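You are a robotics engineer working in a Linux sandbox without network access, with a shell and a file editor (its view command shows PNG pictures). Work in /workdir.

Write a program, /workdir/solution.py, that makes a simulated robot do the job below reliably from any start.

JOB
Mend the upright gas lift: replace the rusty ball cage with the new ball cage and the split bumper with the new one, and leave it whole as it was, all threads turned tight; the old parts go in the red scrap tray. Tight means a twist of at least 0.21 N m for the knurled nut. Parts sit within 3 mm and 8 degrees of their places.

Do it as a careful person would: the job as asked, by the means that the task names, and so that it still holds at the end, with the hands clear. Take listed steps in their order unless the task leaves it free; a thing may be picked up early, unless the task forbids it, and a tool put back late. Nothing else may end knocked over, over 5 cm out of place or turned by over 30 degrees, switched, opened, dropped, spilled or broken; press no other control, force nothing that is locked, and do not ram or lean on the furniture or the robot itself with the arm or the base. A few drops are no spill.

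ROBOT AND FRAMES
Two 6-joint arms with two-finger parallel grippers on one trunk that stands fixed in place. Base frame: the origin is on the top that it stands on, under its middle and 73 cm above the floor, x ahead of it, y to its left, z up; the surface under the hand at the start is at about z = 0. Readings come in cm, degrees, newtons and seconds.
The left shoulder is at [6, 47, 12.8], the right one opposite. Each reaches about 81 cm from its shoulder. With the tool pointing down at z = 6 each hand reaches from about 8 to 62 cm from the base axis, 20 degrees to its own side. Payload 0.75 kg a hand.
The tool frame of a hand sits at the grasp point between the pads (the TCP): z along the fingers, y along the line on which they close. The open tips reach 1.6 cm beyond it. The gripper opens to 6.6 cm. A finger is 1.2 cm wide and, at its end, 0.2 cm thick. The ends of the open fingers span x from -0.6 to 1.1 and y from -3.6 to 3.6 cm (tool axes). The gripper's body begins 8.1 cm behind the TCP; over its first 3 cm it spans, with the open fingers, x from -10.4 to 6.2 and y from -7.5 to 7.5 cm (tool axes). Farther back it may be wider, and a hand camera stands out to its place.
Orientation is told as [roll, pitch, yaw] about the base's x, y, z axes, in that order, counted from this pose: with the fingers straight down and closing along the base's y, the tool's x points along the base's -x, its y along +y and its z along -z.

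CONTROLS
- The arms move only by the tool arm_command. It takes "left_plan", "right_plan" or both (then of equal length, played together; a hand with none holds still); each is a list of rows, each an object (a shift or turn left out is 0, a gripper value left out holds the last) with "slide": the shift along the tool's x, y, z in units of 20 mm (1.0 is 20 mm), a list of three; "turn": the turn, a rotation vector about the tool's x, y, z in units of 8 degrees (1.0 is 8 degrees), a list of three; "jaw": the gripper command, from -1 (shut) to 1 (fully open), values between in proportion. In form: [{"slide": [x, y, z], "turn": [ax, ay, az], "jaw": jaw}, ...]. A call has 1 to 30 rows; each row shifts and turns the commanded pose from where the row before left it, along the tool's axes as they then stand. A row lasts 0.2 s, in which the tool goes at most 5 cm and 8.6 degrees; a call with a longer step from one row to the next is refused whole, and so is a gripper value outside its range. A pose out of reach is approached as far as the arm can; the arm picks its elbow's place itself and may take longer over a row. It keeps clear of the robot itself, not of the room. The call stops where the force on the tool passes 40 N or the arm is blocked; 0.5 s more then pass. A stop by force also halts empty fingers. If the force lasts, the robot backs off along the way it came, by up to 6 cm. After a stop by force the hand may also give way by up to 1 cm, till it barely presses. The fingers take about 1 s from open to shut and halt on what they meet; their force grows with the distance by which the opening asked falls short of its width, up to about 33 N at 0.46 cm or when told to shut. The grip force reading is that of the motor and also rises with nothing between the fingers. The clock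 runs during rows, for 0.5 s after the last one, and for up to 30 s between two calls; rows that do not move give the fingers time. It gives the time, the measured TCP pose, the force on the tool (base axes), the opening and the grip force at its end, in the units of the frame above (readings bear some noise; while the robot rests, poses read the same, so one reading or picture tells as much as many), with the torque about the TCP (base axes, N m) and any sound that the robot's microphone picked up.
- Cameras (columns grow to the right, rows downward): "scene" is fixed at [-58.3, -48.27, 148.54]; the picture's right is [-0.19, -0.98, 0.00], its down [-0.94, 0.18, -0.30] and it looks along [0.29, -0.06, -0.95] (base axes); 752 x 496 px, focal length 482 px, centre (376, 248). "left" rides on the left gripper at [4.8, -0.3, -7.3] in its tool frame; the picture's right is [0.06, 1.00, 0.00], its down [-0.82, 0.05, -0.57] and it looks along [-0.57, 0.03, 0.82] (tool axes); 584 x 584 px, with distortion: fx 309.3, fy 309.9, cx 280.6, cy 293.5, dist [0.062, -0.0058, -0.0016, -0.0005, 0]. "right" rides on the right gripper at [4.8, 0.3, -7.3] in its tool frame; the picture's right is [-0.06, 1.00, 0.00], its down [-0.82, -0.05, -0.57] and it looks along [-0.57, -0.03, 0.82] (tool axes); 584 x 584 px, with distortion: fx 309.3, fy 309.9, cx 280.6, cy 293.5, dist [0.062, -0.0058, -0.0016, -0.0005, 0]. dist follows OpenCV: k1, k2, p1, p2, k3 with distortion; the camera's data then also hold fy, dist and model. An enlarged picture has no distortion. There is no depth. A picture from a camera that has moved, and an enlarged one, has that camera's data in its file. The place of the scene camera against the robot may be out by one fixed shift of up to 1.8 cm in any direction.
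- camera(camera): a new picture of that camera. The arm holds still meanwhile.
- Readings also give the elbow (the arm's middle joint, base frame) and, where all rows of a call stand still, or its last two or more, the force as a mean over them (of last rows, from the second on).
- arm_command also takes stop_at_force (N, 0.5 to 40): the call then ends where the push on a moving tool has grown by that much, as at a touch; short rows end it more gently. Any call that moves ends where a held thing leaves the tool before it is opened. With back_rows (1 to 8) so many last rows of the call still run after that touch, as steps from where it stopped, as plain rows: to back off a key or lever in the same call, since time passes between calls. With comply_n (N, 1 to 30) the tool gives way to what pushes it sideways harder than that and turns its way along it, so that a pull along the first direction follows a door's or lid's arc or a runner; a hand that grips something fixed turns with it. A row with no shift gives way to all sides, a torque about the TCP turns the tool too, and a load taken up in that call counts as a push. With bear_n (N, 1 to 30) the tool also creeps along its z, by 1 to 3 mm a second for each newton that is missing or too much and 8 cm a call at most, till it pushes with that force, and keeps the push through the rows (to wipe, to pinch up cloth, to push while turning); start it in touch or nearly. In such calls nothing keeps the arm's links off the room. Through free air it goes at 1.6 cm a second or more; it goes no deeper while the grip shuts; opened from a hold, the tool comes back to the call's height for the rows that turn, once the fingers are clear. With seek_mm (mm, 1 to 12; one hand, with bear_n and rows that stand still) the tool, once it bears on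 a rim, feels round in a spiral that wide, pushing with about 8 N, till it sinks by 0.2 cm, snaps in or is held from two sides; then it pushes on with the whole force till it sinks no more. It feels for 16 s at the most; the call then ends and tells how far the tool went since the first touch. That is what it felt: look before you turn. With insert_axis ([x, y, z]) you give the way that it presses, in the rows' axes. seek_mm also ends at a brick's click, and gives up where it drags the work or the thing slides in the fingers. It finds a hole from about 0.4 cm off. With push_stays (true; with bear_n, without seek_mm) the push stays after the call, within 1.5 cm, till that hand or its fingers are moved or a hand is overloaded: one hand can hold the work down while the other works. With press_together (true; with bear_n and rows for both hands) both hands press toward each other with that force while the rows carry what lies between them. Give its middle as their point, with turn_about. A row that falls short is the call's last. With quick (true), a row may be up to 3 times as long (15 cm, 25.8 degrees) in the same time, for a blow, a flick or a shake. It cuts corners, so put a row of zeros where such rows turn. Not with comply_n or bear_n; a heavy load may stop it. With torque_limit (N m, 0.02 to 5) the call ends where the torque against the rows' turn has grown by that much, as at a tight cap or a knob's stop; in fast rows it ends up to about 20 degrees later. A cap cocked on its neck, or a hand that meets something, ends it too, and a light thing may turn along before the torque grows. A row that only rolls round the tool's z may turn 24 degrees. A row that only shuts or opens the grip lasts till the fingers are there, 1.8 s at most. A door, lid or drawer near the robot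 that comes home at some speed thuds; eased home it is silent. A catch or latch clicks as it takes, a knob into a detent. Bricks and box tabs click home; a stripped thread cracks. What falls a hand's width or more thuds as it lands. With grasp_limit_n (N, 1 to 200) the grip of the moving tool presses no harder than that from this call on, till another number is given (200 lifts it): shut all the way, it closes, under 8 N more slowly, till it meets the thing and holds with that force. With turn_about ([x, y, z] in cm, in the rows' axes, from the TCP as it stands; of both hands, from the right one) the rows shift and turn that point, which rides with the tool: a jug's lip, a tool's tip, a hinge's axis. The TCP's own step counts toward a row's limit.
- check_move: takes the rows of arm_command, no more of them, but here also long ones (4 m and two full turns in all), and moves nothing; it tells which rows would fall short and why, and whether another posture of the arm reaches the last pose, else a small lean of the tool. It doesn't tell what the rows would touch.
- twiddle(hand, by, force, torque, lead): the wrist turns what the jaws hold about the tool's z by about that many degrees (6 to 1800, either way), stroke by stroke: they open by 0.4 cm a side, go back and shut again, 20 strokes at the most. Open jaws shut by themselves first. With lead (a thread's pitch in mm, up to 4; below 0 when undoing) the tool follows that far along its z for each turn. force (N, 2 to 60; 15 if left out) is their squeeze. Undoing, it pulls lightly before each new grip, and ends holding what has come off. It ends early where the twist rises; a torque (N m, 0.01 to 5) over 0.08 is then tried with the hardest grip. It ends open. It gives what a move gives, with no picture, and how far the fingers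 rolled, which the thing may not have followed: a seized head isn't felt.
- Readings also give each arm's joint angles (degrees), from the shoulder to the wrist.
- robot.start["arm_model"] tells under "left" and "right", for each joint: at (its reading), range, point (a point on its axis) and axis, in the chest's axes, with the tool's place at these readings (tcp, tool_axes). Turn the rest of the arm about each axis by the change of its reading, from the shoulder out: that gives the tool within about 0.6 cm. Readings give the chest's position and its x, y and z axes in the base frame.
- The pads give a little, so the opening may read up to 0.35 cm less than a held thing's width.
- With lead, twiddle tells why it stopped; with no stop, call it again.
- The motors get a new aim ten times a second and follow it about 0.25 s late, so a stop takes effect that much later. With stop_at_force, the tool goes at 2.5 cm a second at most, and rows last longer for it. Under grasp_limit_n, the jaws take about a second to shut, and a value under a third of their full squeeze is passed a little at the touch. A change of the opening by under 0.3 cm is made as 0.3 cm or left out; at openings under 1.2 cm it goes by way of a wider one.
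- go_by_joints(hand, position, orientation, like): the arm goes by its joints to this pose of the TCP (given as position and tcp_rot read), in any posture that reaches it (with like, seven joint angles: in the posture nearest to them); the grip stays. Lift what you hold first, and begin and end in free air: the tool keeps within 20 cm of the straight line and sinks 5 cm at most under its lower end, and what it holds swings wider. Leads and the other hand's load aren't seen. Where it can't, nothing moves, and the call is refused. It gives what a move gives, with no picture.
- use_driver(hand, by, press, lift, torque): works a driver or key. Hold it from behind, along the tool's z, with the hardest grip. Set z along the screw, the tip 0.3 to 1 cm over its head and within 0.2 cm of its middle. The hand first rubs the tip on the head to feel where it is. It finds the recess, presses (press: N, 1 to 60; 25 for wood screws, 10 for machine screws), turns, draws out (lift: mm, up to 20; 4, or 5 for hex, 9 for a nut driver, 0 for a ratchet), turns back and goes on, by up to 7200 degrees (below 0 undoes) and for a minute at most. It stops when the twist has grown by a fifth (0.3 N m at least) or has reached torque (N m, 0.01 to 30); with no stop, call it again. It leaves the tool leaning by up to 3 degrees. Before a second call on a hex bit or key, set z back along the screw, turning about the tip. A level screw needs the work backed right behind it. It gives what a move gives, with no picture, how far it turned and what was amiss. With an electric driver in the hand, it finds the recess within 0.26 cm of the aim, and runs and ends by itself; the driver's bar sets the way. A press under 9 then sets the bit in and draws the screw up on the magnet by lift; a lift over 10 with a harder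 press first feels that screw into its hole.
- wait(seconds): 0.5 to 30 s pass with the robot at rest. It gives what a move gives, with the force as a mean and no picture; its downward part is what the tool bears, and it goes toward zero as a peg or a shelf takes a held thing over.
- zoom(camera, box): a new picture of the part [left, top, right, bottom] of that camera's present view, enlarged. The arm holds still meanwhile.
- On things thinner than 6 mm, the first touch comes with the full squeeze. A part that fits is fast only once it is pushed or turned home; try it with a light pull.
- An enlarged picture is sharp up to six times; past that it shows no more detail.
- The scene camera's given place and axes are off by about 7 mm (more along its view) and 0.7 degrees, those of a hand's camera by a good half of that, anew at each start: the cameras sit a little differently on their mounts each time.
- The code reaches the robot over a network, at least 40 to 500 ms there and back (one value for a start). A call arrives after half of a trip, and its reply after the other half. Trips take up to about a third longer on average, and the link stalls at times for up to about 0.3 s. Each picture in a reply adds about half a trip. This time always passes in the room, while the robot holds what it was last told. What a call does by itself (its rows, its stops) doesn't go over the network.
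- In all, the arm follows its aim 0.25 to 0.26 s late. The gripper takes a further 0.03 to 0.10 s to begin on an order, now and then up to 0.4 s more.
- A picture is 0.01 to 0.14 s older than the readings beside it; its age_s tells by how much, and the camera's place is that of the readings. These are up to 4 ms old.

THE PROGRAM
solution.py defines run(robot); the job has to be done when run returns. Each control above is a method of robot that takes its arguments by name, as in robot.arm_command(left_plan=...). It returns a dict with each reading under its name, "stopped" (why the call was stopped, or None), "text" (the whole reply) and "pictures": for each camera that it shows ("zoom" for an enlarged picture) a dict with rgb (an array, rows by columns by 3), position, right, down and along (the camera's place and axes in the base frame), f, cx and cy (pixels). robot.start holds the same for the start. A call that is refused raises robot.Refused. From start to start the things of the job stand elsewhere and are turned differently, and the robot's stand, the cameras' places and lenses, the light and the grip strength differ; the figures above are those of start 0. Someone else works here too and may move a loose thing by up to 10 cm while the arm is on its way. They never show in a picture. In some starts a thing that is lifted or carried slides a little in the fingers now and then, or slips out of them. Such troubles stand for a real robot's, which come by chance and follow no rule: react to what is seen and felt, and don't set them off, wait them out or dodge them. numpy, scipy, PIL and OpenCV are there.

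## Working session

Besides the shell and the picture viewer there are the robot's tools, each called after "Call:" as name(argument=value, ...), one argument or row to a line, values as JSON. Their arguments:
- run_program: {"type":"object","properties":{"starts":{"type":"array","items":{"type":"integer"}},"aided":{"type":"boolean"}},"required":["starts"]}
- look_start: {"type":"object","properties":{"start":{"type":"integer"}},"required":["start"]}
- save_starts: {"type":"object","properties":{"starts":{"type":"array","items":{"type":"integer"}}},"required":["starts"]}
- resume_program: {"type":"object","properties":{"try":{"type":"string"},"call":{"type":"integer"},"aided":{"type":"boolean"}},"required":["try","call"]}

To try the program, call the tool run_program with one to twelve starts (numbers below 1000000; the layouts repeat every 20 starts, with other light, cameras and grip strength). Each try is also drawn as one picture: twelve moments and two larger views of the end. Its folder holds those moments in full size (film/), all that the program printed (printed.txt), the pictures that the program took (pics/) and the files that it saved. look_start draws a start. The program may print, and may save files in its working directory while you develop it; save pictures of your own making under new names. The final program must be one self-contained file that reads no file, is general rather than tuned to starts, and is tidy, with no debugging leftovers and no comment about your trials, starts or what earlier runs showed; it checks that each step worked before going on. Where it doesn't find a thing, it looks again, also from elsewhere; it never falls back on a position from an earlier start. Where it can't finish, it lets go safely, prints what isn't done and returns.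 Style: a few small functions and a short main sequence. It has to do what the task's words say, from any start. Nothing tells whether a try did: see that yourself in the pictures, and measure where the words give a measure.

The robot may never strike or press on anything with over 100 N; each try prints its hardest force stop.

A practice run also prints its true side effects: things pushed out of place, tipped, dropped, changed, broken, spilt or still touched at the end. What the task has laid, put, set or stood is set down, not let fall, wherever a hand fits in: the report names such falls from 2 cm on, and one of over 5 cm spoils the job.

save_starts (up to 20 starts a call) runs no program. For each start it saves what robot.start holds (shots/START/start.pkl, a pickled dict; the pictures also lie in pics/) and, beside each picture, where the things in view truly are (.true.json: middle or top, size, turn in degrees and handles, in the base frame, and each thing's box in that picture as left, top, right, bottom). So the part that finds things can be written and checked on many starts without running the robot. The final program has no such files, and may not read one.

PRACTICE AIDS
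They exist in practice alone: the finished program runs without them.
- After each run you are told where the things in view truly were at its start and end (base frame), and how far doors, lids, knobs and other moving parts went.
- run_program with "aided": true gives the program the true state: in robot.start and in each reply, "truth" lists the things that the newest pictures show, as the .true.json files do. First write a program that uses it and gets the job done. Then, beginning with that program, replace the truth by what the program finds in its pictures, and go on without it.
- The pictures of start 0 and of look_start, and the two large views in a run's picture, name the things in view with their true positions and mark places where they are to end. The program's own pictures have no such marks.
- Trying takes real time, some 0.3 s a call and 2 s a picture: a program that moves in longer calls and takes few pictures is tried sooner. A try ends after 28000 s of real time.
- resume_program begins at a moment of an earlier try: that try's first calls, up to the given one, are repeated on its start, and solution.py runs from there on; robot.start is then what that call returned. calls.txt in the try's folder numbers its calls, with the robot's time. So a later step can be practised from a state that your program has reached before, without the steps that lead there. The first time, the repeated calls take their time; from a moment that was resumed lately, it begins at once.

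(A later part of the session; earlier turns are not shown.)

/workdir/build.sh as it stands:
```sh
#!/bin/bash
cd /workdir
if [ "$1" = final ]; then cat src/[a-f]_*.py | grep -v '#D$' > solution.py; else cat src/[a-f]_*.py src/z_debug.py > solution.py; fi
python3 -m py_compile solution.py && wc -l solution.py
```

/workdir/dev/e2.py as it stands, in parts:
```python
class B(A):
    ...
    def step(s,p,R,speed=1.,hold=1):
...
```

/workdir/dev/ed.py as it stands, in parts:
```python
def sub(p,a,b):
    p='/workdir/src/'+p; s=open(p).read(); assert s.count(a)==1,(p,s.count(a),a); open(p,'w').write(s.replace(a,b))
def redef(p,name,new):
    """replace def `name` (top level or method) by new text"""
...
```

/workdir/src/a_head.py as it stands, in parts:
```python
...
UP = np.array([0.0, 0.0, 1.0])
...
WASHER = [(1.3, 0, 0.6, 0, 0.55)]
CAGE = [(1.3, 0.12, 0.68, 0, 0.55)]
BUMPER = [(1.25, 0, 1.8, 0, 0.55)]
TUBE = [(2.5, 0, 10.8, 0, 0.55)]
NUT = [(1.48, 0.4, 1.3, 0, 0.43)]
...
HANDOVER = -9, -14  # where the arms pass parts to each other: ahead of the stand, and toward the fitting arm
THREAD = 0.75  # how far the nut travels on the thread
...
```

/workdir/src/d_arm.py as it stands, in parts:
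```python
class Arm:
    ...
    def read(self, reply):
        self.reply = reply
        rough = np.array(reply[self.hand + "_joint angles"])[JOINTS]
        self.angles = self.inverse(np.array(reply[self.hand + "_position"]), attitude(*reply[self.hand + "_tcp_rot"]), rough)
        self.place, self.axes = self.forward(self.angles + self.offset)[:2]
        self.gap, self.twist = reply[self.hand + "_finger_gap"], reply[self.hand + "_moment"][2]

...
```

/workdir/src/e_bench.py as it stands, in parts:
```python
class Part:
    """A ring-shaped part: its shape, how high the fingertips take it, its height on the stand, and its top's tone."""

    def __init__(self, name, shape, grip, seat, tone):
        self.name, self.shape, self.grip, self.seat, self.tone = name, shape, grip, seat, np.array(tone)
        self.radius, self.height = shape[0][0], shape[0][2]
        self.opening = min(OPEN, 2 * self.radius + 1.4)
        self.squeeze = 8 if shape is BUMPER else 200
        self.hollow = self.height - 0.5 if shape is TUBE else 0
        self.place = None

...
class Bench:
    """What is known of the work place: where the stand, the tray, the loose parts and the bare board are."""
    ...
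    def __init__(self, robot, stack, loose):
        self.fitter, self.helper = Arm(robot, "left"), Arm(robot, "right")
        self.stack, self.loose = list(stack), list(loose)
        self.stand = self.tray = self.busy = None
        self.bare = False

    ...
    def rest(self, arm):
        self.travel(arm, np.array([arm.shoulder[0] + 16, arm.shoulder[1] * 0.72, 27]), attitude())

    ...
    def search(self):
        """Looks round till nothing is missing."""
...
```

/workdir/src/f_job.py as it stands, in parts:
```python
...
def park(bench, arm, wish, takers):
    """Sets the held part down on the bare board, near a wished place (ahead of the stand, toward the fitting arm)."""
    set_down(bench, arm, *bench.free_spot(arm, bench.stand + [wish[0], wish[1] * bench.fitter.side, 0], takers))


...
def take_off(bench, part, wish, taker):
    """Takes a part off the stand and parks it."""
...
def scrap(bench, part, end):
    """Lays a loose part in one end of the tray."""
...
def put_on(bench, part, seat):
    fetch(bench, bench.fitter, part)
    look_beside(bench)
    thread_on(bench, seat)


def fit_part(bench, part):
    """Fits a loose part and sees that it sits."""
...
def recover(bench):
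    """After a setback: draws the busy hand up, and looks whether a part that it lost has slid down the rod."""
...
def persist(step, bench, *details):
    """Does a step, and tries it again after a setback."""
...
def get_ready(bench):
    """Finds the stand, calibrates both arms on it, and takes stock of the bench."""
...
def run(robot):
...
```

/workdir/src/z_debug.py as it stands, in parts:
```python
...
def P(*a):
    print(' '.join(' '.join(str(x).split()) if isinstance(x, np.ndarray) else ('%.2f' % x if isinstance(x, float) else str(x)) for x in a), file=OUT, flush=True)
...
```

```bash
cd /workdir && cat src/f_job.py src/z_debug.py
```

```text
def shut_on(arm, part, place, axes, deeper=0):
    """Lowers the open fingers round the part at this place and shuts them."""
    target = part.grasp(place, axes)[0] - deeper * UP
    arm.move(target + 0.35 * UP, axes, step=0.8)
    for _ in range(2):
        arm.jaws(part.opening)
        arm.settle(target, 0.1, 0.07)
        arm.jaws(0, part.squeeze)
        S(arm, 'shut ' + part.name); T(part); P('      off', arm.place - target)  #D
        if abs(arm.place[2] - target[2]) < 0.22 * min(part.height, 2):
            break
    if not arm.grips(part):
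        raise Setback("the fingers missed " + part.name)
    arm.take(part, place)


def let_go(arm, rise):
    """Opens the fingers and draws them up."""
    part, arm.part = arm.part, None
    arm.jaws(part.opening)
    arm.move(arm.within_reach(arm.place + rise * UP, arm.wanted), step=1.5)


def view_stand(bench):
    """Brings the fingers over the rod, measures the stand, and returns the picture."""
    arm = bench.fitter
    bench.use(arm)
    over = bench.stand + [PAD, 0, ROD_TIP + TIP + 1.5]
    arm.move(over, attitude()) if level_distance(arm.place, over) < 1 else bench.travel(arm, over, attitude())
    view = arm.look()
    bench.see_stand(view)
    return view


def lift_off(bench, part):
    """Takes the topmost part off the rod. If the next one comes with it, both go back."""
    arm = bench.fitter
    arm.jaws(part.opening)
    if not bench.on_top(view_stand(bench), part):
        raise Setback(part.name + " is not on top of the stack")
    shut_on(arm, part, bench.stand + part.seat * UP, attitude())
    bench.loose.append(bench.stack.pop())
    arm.move(arm.place + (ROD_TIP + 1.5 - part.seat) * UP, step=0.6)
    view = look_beside(bench)
    if part.radius < 2 and bench.stack and not bench.on_top(view, bench.stack[-1]):
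        thread_on(bench, part.seat, below=part.seat - bench.stack[-1].seat)
        let_go(arm, ROD_TIP + 1.5 - part.seat)
        part.grip += 0.08
        raise Setback(part.name + " did not come off alone")


def pick_up(bench, arm, part, axes):
    """Picks up a loose part, looking at it twice on the way down."""
    bench.use(arm)
    arm.jaws(part.opening)
    for height, span in ((4, 1.5), (1.2, 0.3)):
        over = arm.within_reach(part.grasp(part.place, axes)[0] + (part.height - part.grip + height) * UP, axes)
        bench.travel(arm, over, axes) if height > 2 else arm.move(over)
        view = arm.look()
        part.place = part.spotted(view, part.place, span)
        if part.place is None:
            bench.note(view)
            raise Setback(part.name + " is not where it was")
    place, part.place = part.place, None
    shut_on(arm, part, place, axes, deeper=0.18)
    arm.move(arm.within_reach(arm.place + 4.5 * UP, axes), step=1)
    arm.see_held(arm.look())


def set_down(bench, arm, spot, axes):
    """Stands the held part on a spot."""
    part = arm.part
    bench.travel(arm, *arm.holding_at(spot + 4.5 * UP, axes))
    arm.see_held(arm.look())
    target, axes = arm.holding_at(spot, axes)
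    arm.move(target + 0.8 * UP, axes, step=1.5)
    arm.move(target, step=0.3, learn=False)
    S(arm, 'down ' + part.name); T(part)  #D
    if arm.place[2] > target[2] + 0.6:
        raise Setback("something lies where " + part.name + " was to go")
    part.place = spot
    let_go(arm, part.height - part.grip + 3)


def park(bench, arm, wish, takers):
    """Sets the held part down on the bare board, near a wished place (ahead of the stand, toward the fitting arm)."""
    set_down(bench, arm, *bench.free_spot(arm, bench.stand + [wish[0], wish[1] * bench.fitter.side, 0], takers))


def fetch(bench, arm, part):
    """Gets a loose part upright into this arm's fingers; from an awkward place it is first brought to a better one."""
    other = bench.other(arm)
    for _ in range(4):
        bench.search()
        if arm.part is part:
            return
        if other.part is part:
            park(bench, other, HANDOVER, [arm])
        pose = bench.approach(arm, part, part.place)
        if pose:
            pick_up(bench, arm, part, pose[1])
            return
        ways = [(who, pose) for tilt in (0, -12, 12, -24, 24, -36, 36, -48, 48) for who in (arm, other)
                if (pose := bench.approach(who, part, part.place, tilt))]
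        if ways:
            pick_up(bench, ways[0][0], part, ways[0][1][1])
            park(bench, ways[0][0], HANDOVER, [arm])
    raise Setback(part.name + " cannot be reached")


def take_off(bench, part, wish, taker):
    """Takes a part off the stand and parks it."""
    if part in bench.stack:
        (unscrew if part.shape is NUT else lift_off)(bench, part)
    if bench.fitter.part:
        park(bench, bench.fitter, wish, [taker])
    bench.search()


def scrap(bench, part, end):
    """Lays a loose part in one end of the tray."""
    arm = bench.helper
    bench.search()
    if part.place is not None and bench.in_tray(part.place):
        return
    fetch(bench, arm, part)
    middle, along = bench.tray
    along = along * np.sign(along[1])
    spot = middle + 2 * end * along - 2.2 * UP
    bench.travel(arm, spot + [1, 0, 13], attitude())
    if not red_round(arm.look(), spot):
        bench.tray = None
        raise Setback("the scrap tray is not where it was")
    set_down(bench, arm, spot, attitude(yaw=bearing(along) - 90))
    view = arm.look()
    part.place = part.spotted(view, spot - 0.4 * UP, 0.8)
    if part.place is None or not red_round(view, part.place):
        part.place = bench.tray = None
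        raise Setback(part.name + " is not in the scrap tray")


def look_beside(bench):
    """Holds the part beside the rod's tip, measures both, and returns the picture."""
    arm = bench.fitter
    aside = (3.2 + arm.part.radius) * arm.side
    bench.travel(arm, *arm.holding_at(bench.stand + [0, aside, ROD_TIP + 1.5], attitude()))
    view = arm.look()
    arm.see_held(view)
    bench.see_stand(view)
    return view


def line_up(bench, below):
    """Brings the held part in line with the rod, this much more than just over its tip."""
    arm = bench.fitter
    arm.move(*arm.holding_at(bench.stand + (ROD_TIP + below + 0.7) * UP, attitude()), step=1)
    view = arm.look()
    arm.see_held(view)
    with suppress(Setback):
        bench.see_stand(view)
    target, axes = arm.holding_at(bench.stand + (ROD_TIP + below + 0.25) * UP, attitude())
    arm.move(target, axes)
    arm.settle(target, 0.06, 0.15)
    S(arm, 'lined up'); T(arm.part)  #D


def slide_down(bench, end):
    """Slides the held part down the rod to this height in short steps, feeling round where it catches."""
    arm = bench.fitter
    start = arm.held_place()[2] - bench.stand[2]
    for height in np.linspace(start, end, int(abs(start - end) / 0.7) + 2)[1:]:
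        for nudge in np.vstack([0 * UP, 0.12 * RIM[::18], 0.22 * RIM[9::18]]):
            target = arm.holding_at(bench.stand + nudge + height * UP, attitude())[0]
            arm.move(target, learn=False)
            P('     lower %.2f' % height, nudge[:2], arm.place - target, arm.reply[arm.hand + '_contact_force'])  #D
            if arm.place[2] < target[2] + 0.4:
                break
        else:
            T(arm.part)  #D
            raise Setback(arm.part.name + " sticks on the rod")


def thread_on(bench, seat, below=0):
    """Slides the held part onto the rod and down to this height, checking in stages that it stays put in the fingers."""
    arm, part = bench.fitter, bench.fitter.part
    line_up(bench, below)
    for stage in (ROD_TIP - 0.7 - part.hollow, SHOULDER - 0.7 - part.hollow, seat, seat):
        if arm.held_place()[2] - bench.stand[2] > seat + 0.25:
            slide_down(bench, max(stage, seat))
            arm.see_held(arm.look())
            T(part)  #D
    if arm.held_place()[2] - bench.stand[2] > seat + 0.5:
        raise Setback(part.name + " does not go home")
    bench.loose.remove(part)
    bench.stack.append(part)


def put_on(bench, part, seat):
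    fetch(bench, bench.fitter, part)
    look_beside(bench)
    thread_on(bench, seat)


def fit_part(bench, part):
    """Fits a loose part and sees that it sits."""
    if part not in bench.stack:
        put_on(bench, part, part.seat + 0.05)
        let_go(bench.fitter, ROD_TIP + 1.5 - part.seat - part.grip)
    if not bench.on_top(view_stand(bench), part):
        bench.loose.append(bench.stack.pop())
        raise Setback(part.name + " does not sit in its place")


def nut_rise(bench, nut):
    """How far the nut stands over its seat."""
    view = bench.fitter.look()
    seat = locate(view, bench.shape()[:-1], bench.stand, lean=0.1)[0] + nut.seat * UP
    rises = np.arange(-0.2, 1.5, 0.02)
    return rises[best_shift(view, solid(nut.shape), seat, LEVEL, rises[:, None] * UP)]


def grip_nut(bench, nut, angle):
    """Takes the nut afresh with the last joint at this angle. Returns how far it stands over its seat."""
    arm = bench.fitter
    arm.jaws(nut.opening)
    rise = nut_rise(bench, nut)
    arm.roll(angle)
    target = bench.stand + (nut.seat + rise + nut.grip + TIP) * UP
    if arm.place[2] > target[2] + 0.6:
        arm.move(target + 0.3 * UP, step=0.8)
    arm.settle(target, 0.12, 0.12)
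    arm.jaws(0)
    S(arm, 'grip nut, rise %.2f' % rise); T(nut)  #D
    if not arm.grips(nut):
        raise Setback("the fingers missed " + nut.name)
    return rise


def unscrew(bench, nut):
    """Turns the nut off the rod, stroke by stroke, and lifts it."""
    arm = bench.fitter
    arm.jaws(nut.opening)
    view_stand(bench)
    for _ in range(14):
        rise = grip_nut(bench, nut, -STROKE)
        arm.roll(STROKE)
        if rise > THREAD - 0.13:
            arm.take(nut, bench.stand + (nut.seat + THREAD) * UP)
            arm.jaws(0, force=6)
            with suppress(Setback):
                arm.move(arm.place + 1.6 * UP, step=0.4, learn=False)
            arm.jaws(0)
            if arm.grips(nut):
                bench.loose.append(bench.stack.pop())
                arm.roll(arm.last_joint(arm.place, attitude()))
                arm.see_held(arm.look())
                return
            arm.part = None
    raise Setback("the nut does not come off")


def tighten(arm, idle):
    """Turns the gripped nut on by small steps till its twist passes the idle reading by enough."""
    for _ in range(12):
        arm.roll(arm.side * arm.aim[5] - 2)
        S(arm, 'tighten, idle %.2f' % idle)  #D
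        if arm.twist > idle + TIGHT:
            return True
    return False


def screw_on(bench, nut):
    """Sets the nut on the rod, runs it down stroke by stroke, and turns it tight."""
    arm, idle = bench.fitter, [0.15]
    if nut in bench.stack:
        view_stand(bench)
    else:
        put_on(bench, nut, nut.seat + THREAD - 0.1)
        arm.part = None
        S(arm, 'nut set'); T(nut)  #D
        arm.roll(20 - STROKE, step=12, torque_limit=0.3)
    for _ in range(14):
        rise = grip_nut(bench, nut, STROKE)
        if not arm.roll(20 - STROKE, step=12, torque_limit=0.3):
            idle.append(arm.twist)
        elif rise > THREAD - 0.2:
            break
        elif tighten(arm, np.median(idle)):
            T(nut)  #D
            arm.jaws(nut.opening)
            arm.move(arm.place + 2.5 * UP, step=1)
            if nut_rise(bench, nut) < 0.35:
                return
            break
    unscrew(bench, nut)
    raise Setback("the nut does not run down")


def recover(bench):
    """After a setback: draws the busy hand up, and looks whether a part that it lost has slid down the rod."""
    arm = bench.busy
    part = arm.last_part
    if not (arm.part and arm.grips(part)):
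        arm.part = None
        arm.jaws(min(OPEN, max(4, arm.gap + 1.4)))
    on_rod = level_distance(arm.place, bench.stand) < 2
    height = bench.stand[2] + ROD_TIP + TIP + 1.3 + (part.grip if arm.part else 0) if on_rod else arm.place[2] + 2
    arm.move(arm.within_reach(np.r_[arm.place[:2], height], arm.wanted), step=0.8)
    if part in bench.lost() and arm is bench.fitter and bench.on_top(view_stand(bench), part):
        bench.loose.remove(part)
        bench.stack.append(part)


def persist(step, bench, *details):
    """Does a step, and tries it again after a setback."""
    for left in range(5, -1, -1):
        try:
            P('STEP', step.__name__, details[0].name if hasattr(details[0], 'name') else '')  #D
            return step(bench, *details)
        except Setback as why:
            P('SETBACK #%d' % REC.n, why)  #D
            if not left:
                raise
            recover(bench)


def get_ready(bench):
    """Finds the stand, calibrates both arms on it, and takes stock of the bench."""
    bench.find_stand()
    for arm in (bench.fitter, bench.helper):
        bench.calibrate(arm)
        bench.note(next(bench.views(arm)))
    bench.search()
    P([(p.name, p.place) for p in bench.loose], bench.tray); cv2.imwrite('dbg/bare.png', bench.bare.astype(np.uint8) * 255)  #D


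def run(robot):
    old_bumper = Part("the split bumper", BUMPER, 0.7, 12.5, [-0.5, -0.4, -0.15])
    new_bumper = Part("the new bumper", BUMPER, 0.7, 12.5, [0.1, 0.08, -0.7])
    lower_washer = Part("the lower washer", WASHER, 0.28, 14.3, [-0.3, -0.2, 0.1])
    old_cage = Part("the rusty ball cage", CAGE, 0.3, 14.9, [-0.35, -0.75, -0.75])
    new_cage = Part("the new ball cage", CAGE, 0.2, 14.9, [0, 0.15, 0.45])
    upper_washer = Part("the upper washer", WASHER, 0.28, 15.7, [-0.3, -0.2, 0.1])
    tube = Part("the outer tube", TUBE, 7.4, 6.0, [-1.5, -1.3, -0.9])
    nut = Part("the knurled nut", NUT, 0.28, 16.8, [-0.5, -0.7, -1.4])
    bench = Bench(robot, [old_bumper, lower_washer, old_cage, upper_washer, tube, nut], [new_bumper, new_cage])
    get_ready(bench)
    for part in reversed(bench.stack[:]):
        if part in (old_cage, old_bumper):
            persist(take_off, bench, part, HANDOVER, bench.helper)
            persist(scrap, bench, part, 1 if part is old_cage else -1)
        else:
            persist(take_off, bench, part, (-7, 29) if part is tube else (2, 13), bench.fitter)
    for part in (new_bumper, lower_washer, new_cage, upper_washer, tube):
        persist(fit_part, bench, part)
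    persist(screw_on, bench, nut)
    bench.rest(bench.fitter)


# ---------------------------------------------------------------- development harness
import pickle, time, traceback, os
from PIL import Image
np.set_printoptions(precision=2, suppress=True, linewidth=220)
OUT = open('out.txt', 'w')
def P(*a):
    print(' '.join(' '.join(str(x).split()) if isinstance(x, np.ndarray) else ('%.2f' % x if isinstance(x, float) else str(x)) for x in a), file=OUT, flush=True)
class Rec:
    def __init__(s, robot):
        s.r = robot; s.start = robot.start; s.Refused = robot.Refused; s.log = [('start', {}, robot.start)]; s.n = 0; s.truth = {}
        s.note(robot.start)
    def note(s, o):
        s.now = [t for t in o.get('truth', []) if 'centre' in t]
        for t in o.get('truth', []):
            if 'centre' in t: s.truth[t['name']] = t
    def __getattr__(s, n):
        def f(**k):
            o = getattr(s.r, n)(**k); s.n += 1; s.note(o)
            s.log.append((n, k, {a: b for a, b in o.items() if a != 'pictures'}))
            if o.get('stopped'): P('  #%d' % s.n, n, 'STOPPED', o['stopped'])
            extra = [a for a in o if not a.startswith(('left', 'right', 'chest')) and a not in ('stopped', 'text', 'time', 'truth', 'pictures', 'taken', 'stops so far') and not a.startswith('stopped in')]
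            if extra and n != 'zoom': P('  #%d' % s.n, n, {a: o[a] for a in extra})
            return o
        return f
B = []
TN = {'the split bumper': 'split bumper', 'the new bumper': 'new bumper', 'the rusty ball cage': 'rusty ball cage', 'the new ball cage': 'new ball cage', 'the outer tube': 'outer tube', 'the knurled nut': 'knurled nut', 'the lower washer': 'bearing washer', 'the upper washer': 'bearing washer'}
def T(part):
    if REC.now: P('      truth', [(t['centre'], t['yaw'], t['tilt']) for t in REC.now if t['name'] == TN[part.name]], 'stand', [(t['centre'], t['yaw'], t['tilt']) for t in REC.now if t['name'] == 'piston stand'])
def S(arm, tag=''):
    r = arm.reply
    P(tag, '#%d' % REC.n, 't%.0f' % r['time'], arm.hand[0], arm.place, turn_between(TOOL_DOWN, arm.axes).round(1), 'gap', arm.gap, 'F', r[arm.hand + '_contact_force'], 'Mz', r[arm.hand + '_moment'][2])
os.makedirs('dbg', exist_ok=True)
_fit = fit; NFIT = [0]; DRAW = [True]
def fit(view, model, place, axes, spread, *a, **k):
    out = _fit(view, model, place, axes, spread, *a, **k)
    if DRAW[0] and out[2] > .4:
        if not hasattr(view, 'im'): view.im = view.rgb.copy(); view.im[view.masked > 0, 2] = 90; view.name = 'dbg/%03d.jpg' % REC.n
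        pts, tg = model(out[1].T @ (view.eye - out[0]))
        px, nr = view.normals(out[0] + pts @ out[1].T, tg @ out[1].T)
        t, g, seen = view.edges(px, nr, 2)
        for u, ok, s in zip(px, (np.linalg.norm(t - px, axis=1) < 1) & (g > .012), seen):
            if 0 <= u[0] < view.im.shape[1] - 1 and 0 <= u[1] < view.im.shape[0] - 1:
                view.im[int(u[1] + .5), int(u[0] + .5)] = (0, 0, 255) if not s else (0, 255, 0) if ok else (255, 0, 0)
        Image.fromarray(view.im).save(view.name, quality=92, subsampling=0)
    return out
_run = run
def run(robot):
    global REC
    REC = Rec(robot)
    try: _run(REC)
    except Exception: P(traceback.format_exc()); raise
    finally: pickle.dump(REC.log, open('log.pkl', 'wb'))
```

```bash
cd /workdir && cat dev/ed.py && python3 - <<'EOF'
exec(open('/workdir/dev/ed.py').read())
redef('f_job.py','persist','''def persist(step, bench, *details):
    """Does a step, and tries it again after a setback."""
    for left in range(5, -1, -1):
        try:
            P('STEP', step.__name__, details[0].name if details else '')  #D
            return step(bench, *details)
        except Setback as why:
            P('SETBACK #%d' % REC.n, why)  #D
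            if not left:
                raise
            with suppress(Setback):
                recover(bench)


def stand_clear(bench):
    """Sets down whatever is still held, and draws both hands aside."""
    if bench.busy:
        with suppress(Setback):
            recover(bench)
        with suppress(Setback):
            if bench.busy.part:
                park(bench, bench.busy, HANDOVER, [])
        with suppress(Setback):
            bench.rest(bench.busy)
''')
EOF
tail -45 src/f_job.py
```

```text
def sub(p,a,b):
    p='/workdir/src/'+p; s=open(p).read(); assert s.count(a)==1,(p,s.count(a),a); open(p,'w').write(s.replace(a,b))
def redef(p,name,new):
    """replace def `name` (top level or method) by new text"""
    import re
    p='/workdir/src/'+p; L=open(p).read().split('\n')
    i=[k for k,l in enumerate(L) if re.match(r'\s*def %s\('%name,l)]; assert len(i)==1,(name,i); i=i[0]
    ind=len(L[i])-len(L[i].lstrip()); j=i+1
    while j<len(L) and (not L[j].strip() or len(L[j])-len(L[j].lstrip())>ind): j+=1
    while not L[j-1].strip(): j-=1
    if not new.strip():
        while j<len(L)-1 and not L[j].strip(): j+=1
        L[i:j]=[]
    else: L[i:j]=new.strip('\n').split('\n')
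    open(p,'w').write('\n'.join(L))


def stand_clear(bench):
    """Sets down whatever is still held, and draws both hands aside."""
    if bench.busy:
        with suppress(Setback):
            recover(bench)
        with suppress(Setback):
            if bench.busy.part:
                park(bench, bench.busy, HANDOVER, [])
        with suppress(Setback):
            bench.rest(bench.busy)


def get_ready(bench):
    """Finds the stand, calibrates both arms on it, and takes stock of the bench."""
    bench.find_stand()
    for arm in (bench.fitter, bench.helper):
        bench.calibrate(arm)
        bench.note(next(bench.views(arm)))
    bench.search()
    P([(p.name, p.place) for p in bench.loose], bench.tray); cv2.imwrite('dbg/bare.png', bench.bare.astype(np.uint8) * 255)  #D


def run(robot):
    old_bumper = Part("the split bumper", BUMPER, 0.7, 12.5, [-0.5, -0.4, -0.15])
    new_bumper = Part("the new bumper", BUMPER, 0.7, 12.5, [0.1, 0.08, -0.7])
    lower_washer = Part("the lower washer", WASHER, 0.28, 14.3, [-0.3, -0.2, 0.1])
    old_cage = Part("the rusty ball cage", CAGE, 0.3, 14.9, [-0.35, -0.75, -0.75])
    new_cage = Part("the new ball cage", CAGE, 0.2, 14.9, [0, 0.15, 0.45])
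    upper_washer = Part("the upper washer", WASHER, 0.28, 15.7, [-0.3, -0.2, 0.1])
    tube = Part("the outer tube", TUBE, 7.4, 6.0, [-1.5, -1.3, -0.9])
    nut = Part("the knurled nut", NUT, 0.28, 16.8, [-0.5, -0.7, -1.4])
    bench = Bench(robot, [old_bumper, lower_washer, old_cage, upper_washer, tube, nut], [new_bumper, new_cage])
    get_ready(bench)
    for part in reversed(bench.stack[:]):
        if part in (old_cage, old_bumper):
            persist(take_off, bench, part, HANDOVER, bench.helper)
            persist(scrap, bench, part, 1 if part is old_cage else -1)
        else:
            persist(take_off, bench, part, (-7, 29) if part is tube else (2, 13), bench.fitter)
    for part in (new_bumper, lower_washer, new_cage, upper_washer, tube):
        persist(fit_part, bench, part)
    persist(screw_on, bench, nut)
    bench.rest(bench.fitter)
```

```bash
cd /workdir && python3 - <<'EOF'
exec(open('/workdir/dev/ed.py').read())
redef('f_job.py','run','''def run(robot):
    old_bumper = Part("the split bumper", BUMPER, 0.7, 12.5, [-0.5, -0.4, -0.15], worn=True)
    new_bumper = Part("the new bumper", BUMPER, 0.7, 12.5, [0.1, 0.08, -0.7])
    lower_washer = Part("the lower washer", WASHER, 0.28, 14.3, [-0.3, -0.2, 0.1])
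    old_cage = Part("the rusty ball cage", CAGE, 0.3, 14.9, [-0.35, -0.75, -0.75], worn=True)
    new_cage = Part("the new ball cage", CAGE, 0.2, 14.9, [0, 0.15, 0.45])
    upper_washer = Part("the upper washer", WASHER, 0.28, 15.7, [-0.3, -0.2, 0.1])
    tube = Part("the outer tube", TUBE, 7.4, 6.0, [-1.5, -1.3, -0.9])
    nut = Part("the knurled nut", NUT, 0.28, 16.8, [-0.5, -0.7, -1.4])
    bench = Bench(robot, [old_bumper, lower_washer, old_cage, upper_washer, tube, nut], [new_bumper, new_cage])
    steps = [(take_off, nut), (take_off, tube), (take_off, upper_washer), (take_off, old_cage), (scrap, old_cage),
             (take_off, lower_washer), (take_off, old_bumper), (scrap, old_bumper), (put_on, new_bumper),
             (put_on, lower_washer), (put_on, new_cage), (put_on, upper_washer), (put_on, tube), (screw_on, nut)]
    try:
        get_ready(bench)
        while steps:
            persist(bench, *steps[0])
            steps.pop(0)
    except (Setback, robot.Refused) as why:
        P('GAVE UP', traceback.format_exc())  #D
        print(f"Stopped, as {why}. Not done:", ", ".join(f"{step.__name__.replace('_', ' ')} {part.name}" for step, part in steps))
    stand_clear(bench)
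    P('END', 't%.0f' % bench.fitter.reply['time'], len(steps))  #D
''')
redef('f_job.py','persist','''def persist(bench, step, part):
    """Does a step, and tries it again after a setback."""
    for left in range(5, -1, -1):
        try:
            P('STEP', step.__name__, part.name)  #D
            return step(bench, part)
        except Setback as why:
            P('SETBACK #%d' % REC.n, why)  #D
            if not left:
                raise
            with suppress(Setback):
                recover(bench)
''')
redef('f_job.py','take_off','''def take_off(bench, part):
    """Takes a part off the stand and parks it."""
    if part in bench.stack:
        (unscrew if part.shape is NUT else lift_off)(bench, part)
    if bench.fitter.part and part.worn:
        park(bench, bench.fitter, HANDOVER, [bench.helper])
    elif bench.fitter.part:
        park(bench, bench.fitter, (-7, 29) if part.shape is TUBE else (2, 13), [bench.fitter])
    bench.search()
''')
sub('f_job.py','def scrap(bench, part, end):','def scrap(bench, part):')
sub('f_job.py','spot = middle + 2 * end * along - 2.2 * UP','spot = middle + (2 if part.shape is CAGE else -2) * along - 2.2 * UP')
sub('f_job.py','def put_on(bench, part, seat):\n','def bring_on(bench, part, seat):\n')
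sub('f_job.py','def fit_part(bench, part):','def put_on(bench, part):')
sub('f_job.py','        put_on(bench, part, part.seat + 0.05)','        bring_on(bench, part, part.seat + 0.05)')
sub('f_job.py','        put_on(bench, nut, nut.seat + THREAD - 0.1)','        bring_on(bench, nut, nut.seat + THREAD - 0.1)')
sub('e_bench.py','''    def __init__(self, name, shape, grip, seat, tone):
        self.name, self.shape, self.grip, self.seat, self.tone = name, shape, grip, seat, np.array(tone)
''','''    def __init__(self, name, shape, grip, seat, tone, worn=False):
        self.name, self.shape, self.grip, self.seat, self.tone, self.worn = name, shape, grip, seat, np.array(tone), worn
''')
EOF
./build.sh
```

```text
1181 solution.py
```

Call:
run_program(
  starts=[8,0,4,12],
  aided=true,
)

```text
start 8: the program ran to its end; ended at 1012 s after 575 calls; force stops 0; side effects: none; picture: runs/018_start8/film.png
truly, at the start (base frame, cm): new bumper middle [26.5, -6.0, 2.9], turned -90.0 degrees; new ball cage middle [26.5, 1.0, 2.4], turned -90.0 degrees; outer tube middle [30.5, 14.0, 12.6], turned -90.0 degrees; knurled nut middle [30.5, 14.0, 18.6], turned -90.0 degrees; red scrap tray top [38.5, -5.0, 1.6], turned -90.0 degrees; piston stand middle [30.5, 14.0, 10.3], turned -90.0 degrees; red scrap tray middle [38.5, -5.0, 2.7], turned -90.0 degrees; repair kit board middle [33.5, 14.0, 1.4], turned -90.0 degrees; gas lift leaflet middle [60.4, 13.0, 13.3], turned -88.0 degrees
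truly, at the end (base frame, cm): outer tube middle [30.6, 13.9, 12.6], turned -90.0 degrees; knurled nut middle [30.5, 14.0, 18.6], turned -113.0 degrees; rusty ball cage middle [38.3, -3.0, 2.0], turned -89.0 degrees; split bumper middle [38.1, -6.8, 2.5], turned -91.0 degrees; red scrap tray top [38.5, -5.0, 1.6], turned -90.0 degrees; piston stand middle [30.5, 14.0, 10.3], turned -90.0 degrees; repair kit board middle [33.5, 14.0, 1.4], turned -90.0 degrees; red scrap tray middle [38.5, -5.0, 2.7], turned -90.0 degrees

start 0: the program ran to its end; ended at 875 s after 658 calls; force stops 0; side effects: none; picture: runs/018_start0/film.png
truly, at the start (base frame, cm): new bumper middle [26.5, -11.0, 2.9], turned -90.0 degrees; new ball cage middle [26.5, -4.0, 2.4], turned -90.0 degrees; outer tube middle [30.5, 9.0, 12.6], turned -90.0 degrees; knurled nut middle [30.5, 9.0, 18.6], turned -90.0 degrees; red scrap tray top [38.5, -10.0, 1.6], turned -90.0 degrees; piston stand middle [30.5, 9.0, 10.3], turned -90.0 degrees; repair kit board middle [33.5, 9.0, 1.4], turned -90.0 degrees; red scrap tray middle [38.5, -10.0, 2.7], turned -90.0 degrees; gas lift leaflet middle [61.3, 7.7, 13.3], turned -88.0 degrees
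truly, at the end (base frame, cm): outer tube middle [30.5, 8.9, 12.6], turned -91.0 degrees; knurled nut middle [30.5, 9.0, 18.6], turned -82.0 degrees; rusty ball cage middle [38.4, -8.3, 2.0], turned -15.0 degrees; split bumper middle [38.2, -12.1, 2.5], turned -19.0 degrees; red scrap tray top [38.5, -10.0, 1.6], turned -90.0 degrees; piston stand middle [30.5, 9.0, 10.3], turned -90.0 degrees; red scrap tray middle [38.5, -10.0, 2.7], turned -90.0 degrees; repair kit board middle [33.5, 9.0, 1.4], turned -90.0 degrees

start 4: the program ran to its end; ended at 806 s after 577 calls; force stops 0; side effects: none; picture: runs/018_start4/film.png
truly, at the start (base frame, cm): new bumper middle [26.5, -6.0, 2.9], turned -90.0 degrees; new ball cage middle [26.5, 1.0, 2.4], turned -90.0 degrees; outer tube middle [30.5, 14.0, 12.6], turned -90.0 degrees; knurled nut middle [30.5, 14.0, 18.6], turned -90.0 degrees; red scrap tray top [38.5, -5.0, 1.6], turned -90.0 degrees; piston stand middle [30.5, 14.0, 10.3], turned -90.0 degrees; red scrap tray middle [38.5, -5.0, 2.7], turned -90.0 degrees; repair kit board middle [33.5, 14.0, 1.4], turned -90.0 degrees; gas lift leaflet middle [60.8, 12.8, 13.3], turned -89.0 degrees
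truly, at the end (base frame, cm): outer tube middle [30.5, 14.0, 12.6], turned -91.0 degrees; knurled nut middle [30.5, 14.0, 18.6], turned -126.0 degrees; rusty ball cage middle [38.0, -2.7, 2.0], turned -89.0 degrees; split bumper middle [37.9, -6.9, 2.5], turned -94.0 degrees; red scrap tray top [38.5, -5.0, 1.6], turned -90.0 degrees; piston stand middle [30.5, 14.0, 10.3], turned -90.0 degrees; repair kit board middle [33.5, 14.0, 1.4], turned -90.0 degrees; red scrap tray middle [38.5, -5.0, 2.7], turned -90.0 degrees

start 12: the program ran to its end; ended at 969 s after 562 calls; force stops 0; side effects: none; picture: runs/018_start12/film.png
truly, at the start (base frame, cm): new bumper middle [26.5, -6.0, 2.9], turned -90.0 degrees; new ball cage middle [26.5, 1.0, 2.4], turned -90.0 degrees; outer tube middle [30.5, 14.0, 12.6], turned -90.0 degrees; knurled nut middle [30.5, 14.0, 18.6], turned -90.0 degrees; red scrap tray top [38.5, -5.0, 1.6], turned -90.0 degrees; piston stand middle [30.5, 14.0, 10.3], turned -90.0 degrees; repair kit board middle [33.5, 14.0, 1.4], turned -90.0 degrees; red scrap tray middle [38.5, -5.0, 2.7], turned -90.0 degrees; gas lift leaflet middle [61.2, 12.0, 13.3], turned -91.0 degrees
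truly, at the end (base frame, cm): outer tube middle [30.5, 14.1, 12.6], turned -92.0 degrees; knurled nut middle [30.5, 14.0, 18.6], turned -92.0 degrees; rusty ball cage middle [37.7, -2.6, 2.0], turned -94.0 degrees; split bumper middle [37.4, -6.7, 2.5], turned -114.0 degrees; red scrap tray top [38.5, -5.0, 1.6], turned -90.0 degrees; piston stand middle [30.5, 14.0, 10.3], turned -90.0 degrees; repair kit board middle [33.5, 14.0, 1.4], turned -90.0 degrees; red scrap tray middle [38.5, -5.0, 2.7], turned -90.0 degrees
```

```bash
cd /workdir && for s in 8 0 4 12; do echo == $s; cat runs/018_start$s/printed.txt | head -5; grep -E "SETBACK|GAVE|END|STOPPED|unsettled|tighten|grip nut" runs/018_start$s/out.txt | cut -c1-170; done
```

```text
== 8
grip nut, rise -0.06 #39 t70 l [30.26 13.56 19.5 ] [ 0.2 -0.2 141.3] gap 2.88 F [-2.1, 3.7, -0.2] Mz -0.03
grip nut, rise 0.16 #46 t84 l [30.32 13.52 19.85] [ -0.3 0.1 142.1] gap 2.85 F [2.5, -3.6, 2.7] Mz -0.04
grip nut, rise 0.32 #52 t97 l [30.32 13.53 19.92] [ -0.3 0. 142.1] gap 2.88 F [-0.7, 1.0, -0.2] Mz 0.10
grip nut, rise 0.44 #60 t112 l [30.39 13.45 20.15] [ -0.8 0.6 141.9] gap 2.80 F [-2.3, 3.6, -0.4] Mz 0.02
grip nut, rise 0.58 #68 t127 l [30.34 13.56 20.25] [ -0.9 0.8 142. ] gap 2.70 F [3.3, -3.8, 0.6] Mz -0.01
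grip nut, rise 0.70 #74 t140 l [30.3 13.56 20.36] [ -1. 0.5 142.2] gap 2.88 F [3.0, -3.8, 1.8] Mz 0.10
  #77 arm_command STOPPED stopped in row 8 (left hand): the held thing left the tool; the commanded pose is now the measured one
grip nut, rise 0.80 #85 t161 l [30.29 13.55 20.31] [ 0.6 -0. 141.3] gap 2.88 F [-3.0, 3.4, -0.3] Mz 0.00
   unsettled [-0.07 0.14 -0.2 ]
   unsettled [-0. 0.02 0.05]
   unsettled [-0. 0.02 -0.12]
grip nut, rise 0.84 #527 t904 l [30.26 13.57 20.47] [ -1.1 -0.3 111.4] gap 2.90 F [-1.0, 2.0, -0.4] Mz -0.03
grip nut, rise 0.74 #533 t918 l [30.22 13.63 20.42] [ -0.9 -0.4 111.4] gap 2.90 F [2.3, -3.3, 2.3] Mz 0.04
grip nut, rise 0.64 #539 t933 l [30.21 13.67 20.36] [ -0.7 -0.6 111.6] gap 2.85 F [-1.2, 2.3, 0.8] Mz -0.13
grip nut, rise 0.54 #546 t949 l [30.22 13.6 20.26] [ -0.6 -0.6 111.7] gap 2.73 F [-1.4, 3.2, 0.3] Mz -0.03
grip nut, rise 0.42 #552 t963 l [30.22 13.64 20.16] [ -0.4 -0.6 111.8] gap 2.70 F [1.0, -0.5, 0.9] Mz 0.03
grip nut, rise 0.28 #559 t980 l [30.32 13.41 19.98] [ -0.5 -0.5 112.1] gap 2.73 F [1.7, -1.4, -0.2] Mz 0.02
grip nut, rise 0.18 #565 t994 l [30.3 13.54 19.94] [ -0.2 -0.7 112.3] gap 2.77 F [1.2, -1.0, 0.2] Mz -0.08
  #566 arm_command STOPPED stopped in row 11 (left hand): the torque grew by the amount asked; the commanded pose is now the measured one
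tighten, idle 0.11 #567 t999 l [30.13 13.55 19.92] [ 0.4 0. -3.7] gap 2.70 F [-0.2, -0.7, -0.4] Mz 0.40
tighten, idle 0.11 #568 t1000 l [30.14 13.56 19.92] [ 0.5 -0. -5.3] gap 2.70 F [0.5, -3.2, 1.7] Mz 0.69
END t1012 0
== 0
grip nut, rise -0.02 #40 t54 l [30.01 7.94 19.74] [ 0.6 -0.6 139.1] gap 2.88 F [-0.5, -0.9, -0.2] Mz -0.01
grip nut, rise 0.10 #49 t67 l [30.1 7.89 19.83] [ 0.1 -0.2 138.9] gap 2.86 F [1.0, -1.2, 0.7] Mz 0.04
grip nut, rise 0.28 #57 t79 l [30.05 7.91 19.84] [ -0. 0.1 138.9] gap 2.68 F [1.9, -2.1, 0.8] Mz -0.02
grip nut, rise 0.40 #63 t89 l [30.12 7.88 19.95] [ -0.3 0.1 139. ] gap 2.82 F [4.2, -7.7, 1.6] Mz 0.06
grip nut, rise 0.52 #72 t102 l [29.89 8.04 20.21] [ -0.1 -0.1 138.9] gap 2.88 F [-5.1, 6.5, -0.3] Mz -0.01
grip nut, rise 0.70 #78 t113 l [30.1 7.85 20.44] [ -1. 0.7 138.9] gap 2.78 F [1.9, -3.1, -0.9] Mz -0.01
  #81 arm_command STOPPED stopped in row 7 (left hand): the held thing left the tool; the commanded pose is now the measured one
grip nut, rise 0.72 #91 t133 l [30.17 7.87 20.46] [ 0.5 0.2 138.6] gap 2.82 F [0.6, -1.2, -0.6] Mz 0.09
   unsettled [ 0.03 0.07 -0.34]
   unsettled [-0.04 -0.02 -0.16]
   unsettled [-0.03 0.04 0.06]
   unsettled [-0.04 0.01 -0.05]
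grip nut, rise 0.72 #601 t773 l [30.07 7.82 20.36] [ 0.4 0. 108.8] gap 2.74 F [-2.8, 3.6, 0.6] Mz 0.03
grip nut, rise 0.64 #609 t788 l [29.98 8.04 20.16] [ 0.7 -0.1 109.1] gap 2.81 F [-1.5, 0.8, 0.1] Mz 0.06
grip nut, rise 0.50 #617 t802 l [30.03 7.92 20.02] [ 0.8 -0.1 108.8] gap 2.74 F [0.3, -0.3, -0.6] Mz -0.08
grip nut, rise 0.40 #623 t815 l [30.03 7.92 20.04] [ 0.9 -0.2 109.3] gap 2.77 F [-2.8, 3.7, 0.2] Mz 0.07
grip nut, rise 0.28 #632 t830 l [30.1 7.8 19.91] [ 0.9 -0.2 109.4] gap 2.74 F [-1.2, 1.5, -0.1] Mz -0.04
grip nut, rise 0.16 #642 t847 l [30.03 7.95 19.68] [ 1.4 -0.3 109.8] gap 2.74 F [-2.7, 5.0, 0.3] Mz 0.00
grip nut, rise 0.04 #648 t860 l [29.99 8. 19.68] [ 1.5 -0.5 109.5] gap 2.75 F [-2.3, 4.6, -0.9] Mz -0.10
  #649 arm_command STOPPED stopped in row 8 (left hand): the torque grew by the amount asked; the commanded pose is now the measured one
tighten, idle 0.16 #650 t865 l [30.07 7.95 19.66] [ 1.1 0.3 29.1] gap 2.68 F [-2.3, 1.5, 0.4] Mz 0.42
tighten, idle 0.16 #651 t866 l [30.05 7.93 19.67] [ 1. 0.4 27.1] gap 2.69 F [-2.4, 2.0, 0.6] Mz 0.60
END t875 0
== 4
grip nut, rise -0.00 #39 t55 l [29.44 13.89 19.68] [ 0.3 -0.4 141.9] gap 2.89 F [1.7, -1.0, -0.1] Mz -0.03
grip nut, rise 0.24 #49 t70 l [29.59 13.77 19.93] [ -0.5 -0.1 141.4] gap 2.81 F [0.8, -1.0, -0.1] Mz -0.04
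grip nut, rise 0.38 #56 t81 l [29.39 13.91 20.05] [ -0.2 0.2 141.5] gap 2.89 F [0.7, -0.9, 1.1] Mz -0.02
grip nut, rise 0.50 #62 t92 l [29.52 13.79 20.14] [ -0.9 0.4 141.6] gap 2.77 F [-1.6, 1.7, -1.5] Mz 0.03
grip nut, rise 0.64 #69 t103 l [29.48 13.89 20.26] [ -0.9 0.5 141.4] gap 2.74 F [-3.9, 5.3, -1.1] Mz 0.07
  #72 arm_command STOPPED stopped in row 8 (left hand): the held thing left the tool; the commanded pose is now the measured one
grip nut, rise 0.70 #80 t120 l [29.46 13.88 20.33] [ 0.6 0.2 141. ] gap 2.89 F [2.5, -3.9, 0.2] Mz 0.05
  #83 arm_command STOPPED stopped in row 7 (left hand): the held thing left the tool; the commanded pose is now the measured one
grip nut, rise 0.88 #91 t137 l [29.57 13.78 20.49] [ 0.3 0.3 140.9] gap 2.89 F [-2.2, 2.3, -0.1] Mz 0.06
grip nut, rise 0.84 #529 t712 l [29.53 13.82 20.47] [ -0.8 0.1 110.9] gap 2.74 F [2.3, -3.3, 0.4] Mz -0.13
grip nut, rise 0.74 #535 t725 l [29.53 13.76 20.46] [ -0.9 0. 110.8] gap 2.77 F [-2.4, 3.7, -0.9] Mz -0.01
grip nut, rise 0.64 #542 t740 l [29.49 13.84 20.31] [ -0.5 -0.4 111. ] gap 2.81 F [1.1, 0.5, 0.8] Mz -0.03
grip nut, rise 0.50 #549 t753 l [29.51 13.77 20.13] [ -0.3 -0.1 111.3] gap 2.85 F [-1.2, 1.7, 0.1] Mz -0.02
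grip nut, rise 0.44 #555 t766 l [29.48 13.82 20.05] [ 0. -0.2 111.2] gap 2.89 F [1.9, -2.2, 0.3] Mz -0.10
grip nut, rise 0.30 #561 t779 l [29.48 13.79 19.97] [ 0. -0.2 111.2] gap 2.89 F [-0.4, 1.1, -0.2] Mz -0.13
grip nut, rise 0.20 #567 t791 l [29.48 13.84 19.87] [ 0.3 -0.4 111.4] gap 2.85 F [-2.9, 4.0, -0.5] Mz -0.17
  #568 arm_command STOPPED stopped in row 12 (left hand): the torque grew by the amount asked; the commanded pose is now the measured one
tighten, idle 0.15 #569 t796 l [29.33 13.87 19.87] [ 0.5 0.4 -14.3] gap 2.66 F [0.7, -1.0, 1.9] Mz 0.42
tighten, idle 0.15 #570 t796 l [29.34 13.87 19.87] [ 0.5 0.4 -16.2] gap 2.70 F [-1.2, -1.4, -0.1] Mz 0.58
END t806 0
== 12
grip nut, rise 0.04 #40 t69 l [31.16 14.89 19.91] [ -0. -0. 145.4] gap 2.85 F [-2.5, 2.9, -0.1] Mz 0.00
grip nut, rise -0.08 #47 t82 l [31.29 14.81 19.78] [ -0. -0.3 144.6] gap 2.81 F [-2.0, 3.7, -0.1] Mz 0.05
grip nut, rise -0.00 #53 t95 l [31.23 14.84 19.87] [ -0. -0.3 144.7] gap 2.89 F [0.9, -2.1, -0.4] Mz 0.10
grip nut, rise 0.08 #60 t108 l [31.21 14.85 19.86] [ -0.1 -0.2 144.4] gap 2.77 F [-0.2, 0.7, -0.3] Mz -0.07
grip nut, rise 0.50 #67 t122 l [31.11 14.95 20.25] [ -0.7 0.2 144.4] gap 2.74 F [-3.0, 4.4, 0.8] Mz -0.03
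grip nut, rise 0.54 #73 t134 l [31.05 14.96 20.32] [ -0.5 0.3 144.6] gap 2.89 F [0.4, 1.0, -0.1] Mz 0.11
grip nut, rise 0.70 #79 t146 l [31.2 14.89 20.39] [ -1.1 0.6 144.5] gap 2.89 F [0.3, -0.5, 0.3] Mz 0.01
SETBACK #494 the knurled nut sticks on the rod
grip nut, rise 0.68 #511 t854 l [31.19 14.89 20.51] [ -0.3 -0.3 114.2] gap 2.70 F [-1.8, 2.9, -0.4] Mz -0.03
grip nut, rise 0.54 #517 t870 l [31.15 14.96 20.46] [ -0.1 -0.3 114.3] gap 2.77 F [-5.1, 5.5, -0.2] Mz -0.09
grip nut, rise 0.44 #524 t887 l [31.15 14.94 20.15] [ 0.1 -0.3 114.7] gap 2.77 F [-0.7, 1.6, 0.1] Mz -0.13
grip nut, rise 0.34 #532 t905 l [31.09 15.06 20.08] [ 0.4 -0.6 114.8] gap 2.81 F [0.9, -1.5, 1.4] Mz 0.02
grip nut, rise 0.20 #538 t919 l [31.11 14.98 20.07] [ 0.4 -0.6 115. ] gap 2.85 F [0.4, 0.7, -0.8] Mz 0.06
grip nut, rise 0.08 #546 t936 l [31.15 14.91 19.83] [ 0.8 -0.5 115. ] gap 2.89 F [-1.1, -0.6, -0.3] Mz 0.06
grip nut, rise -0.00 #552 t950 l [31.16 14.86 19.79] [ 0.9 -0.6 115. ] gap 2.89 F [0.1, 0.1, -0.5] Mz -0.06
  #553 arm_command STOPPED stopped in row 13 (left hand): the torque grew by the amount asked; the commanded pose is now the measured one
tighten, idle 0.17 #554 t956 l [31.07 14.96 19.79] [ 0.9 0.8 -22.5] gap 2.70 F [-2.7, 1.2, 0.4] Mz 0.40
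tighten, idle 0.17 #555 t957 l [31.07 14.95 19.79] [ 1. 0.8 -24.3] gap 2.70 F [-0.4, -0.3, -0.2] Mz 0.56
END t968 0
```

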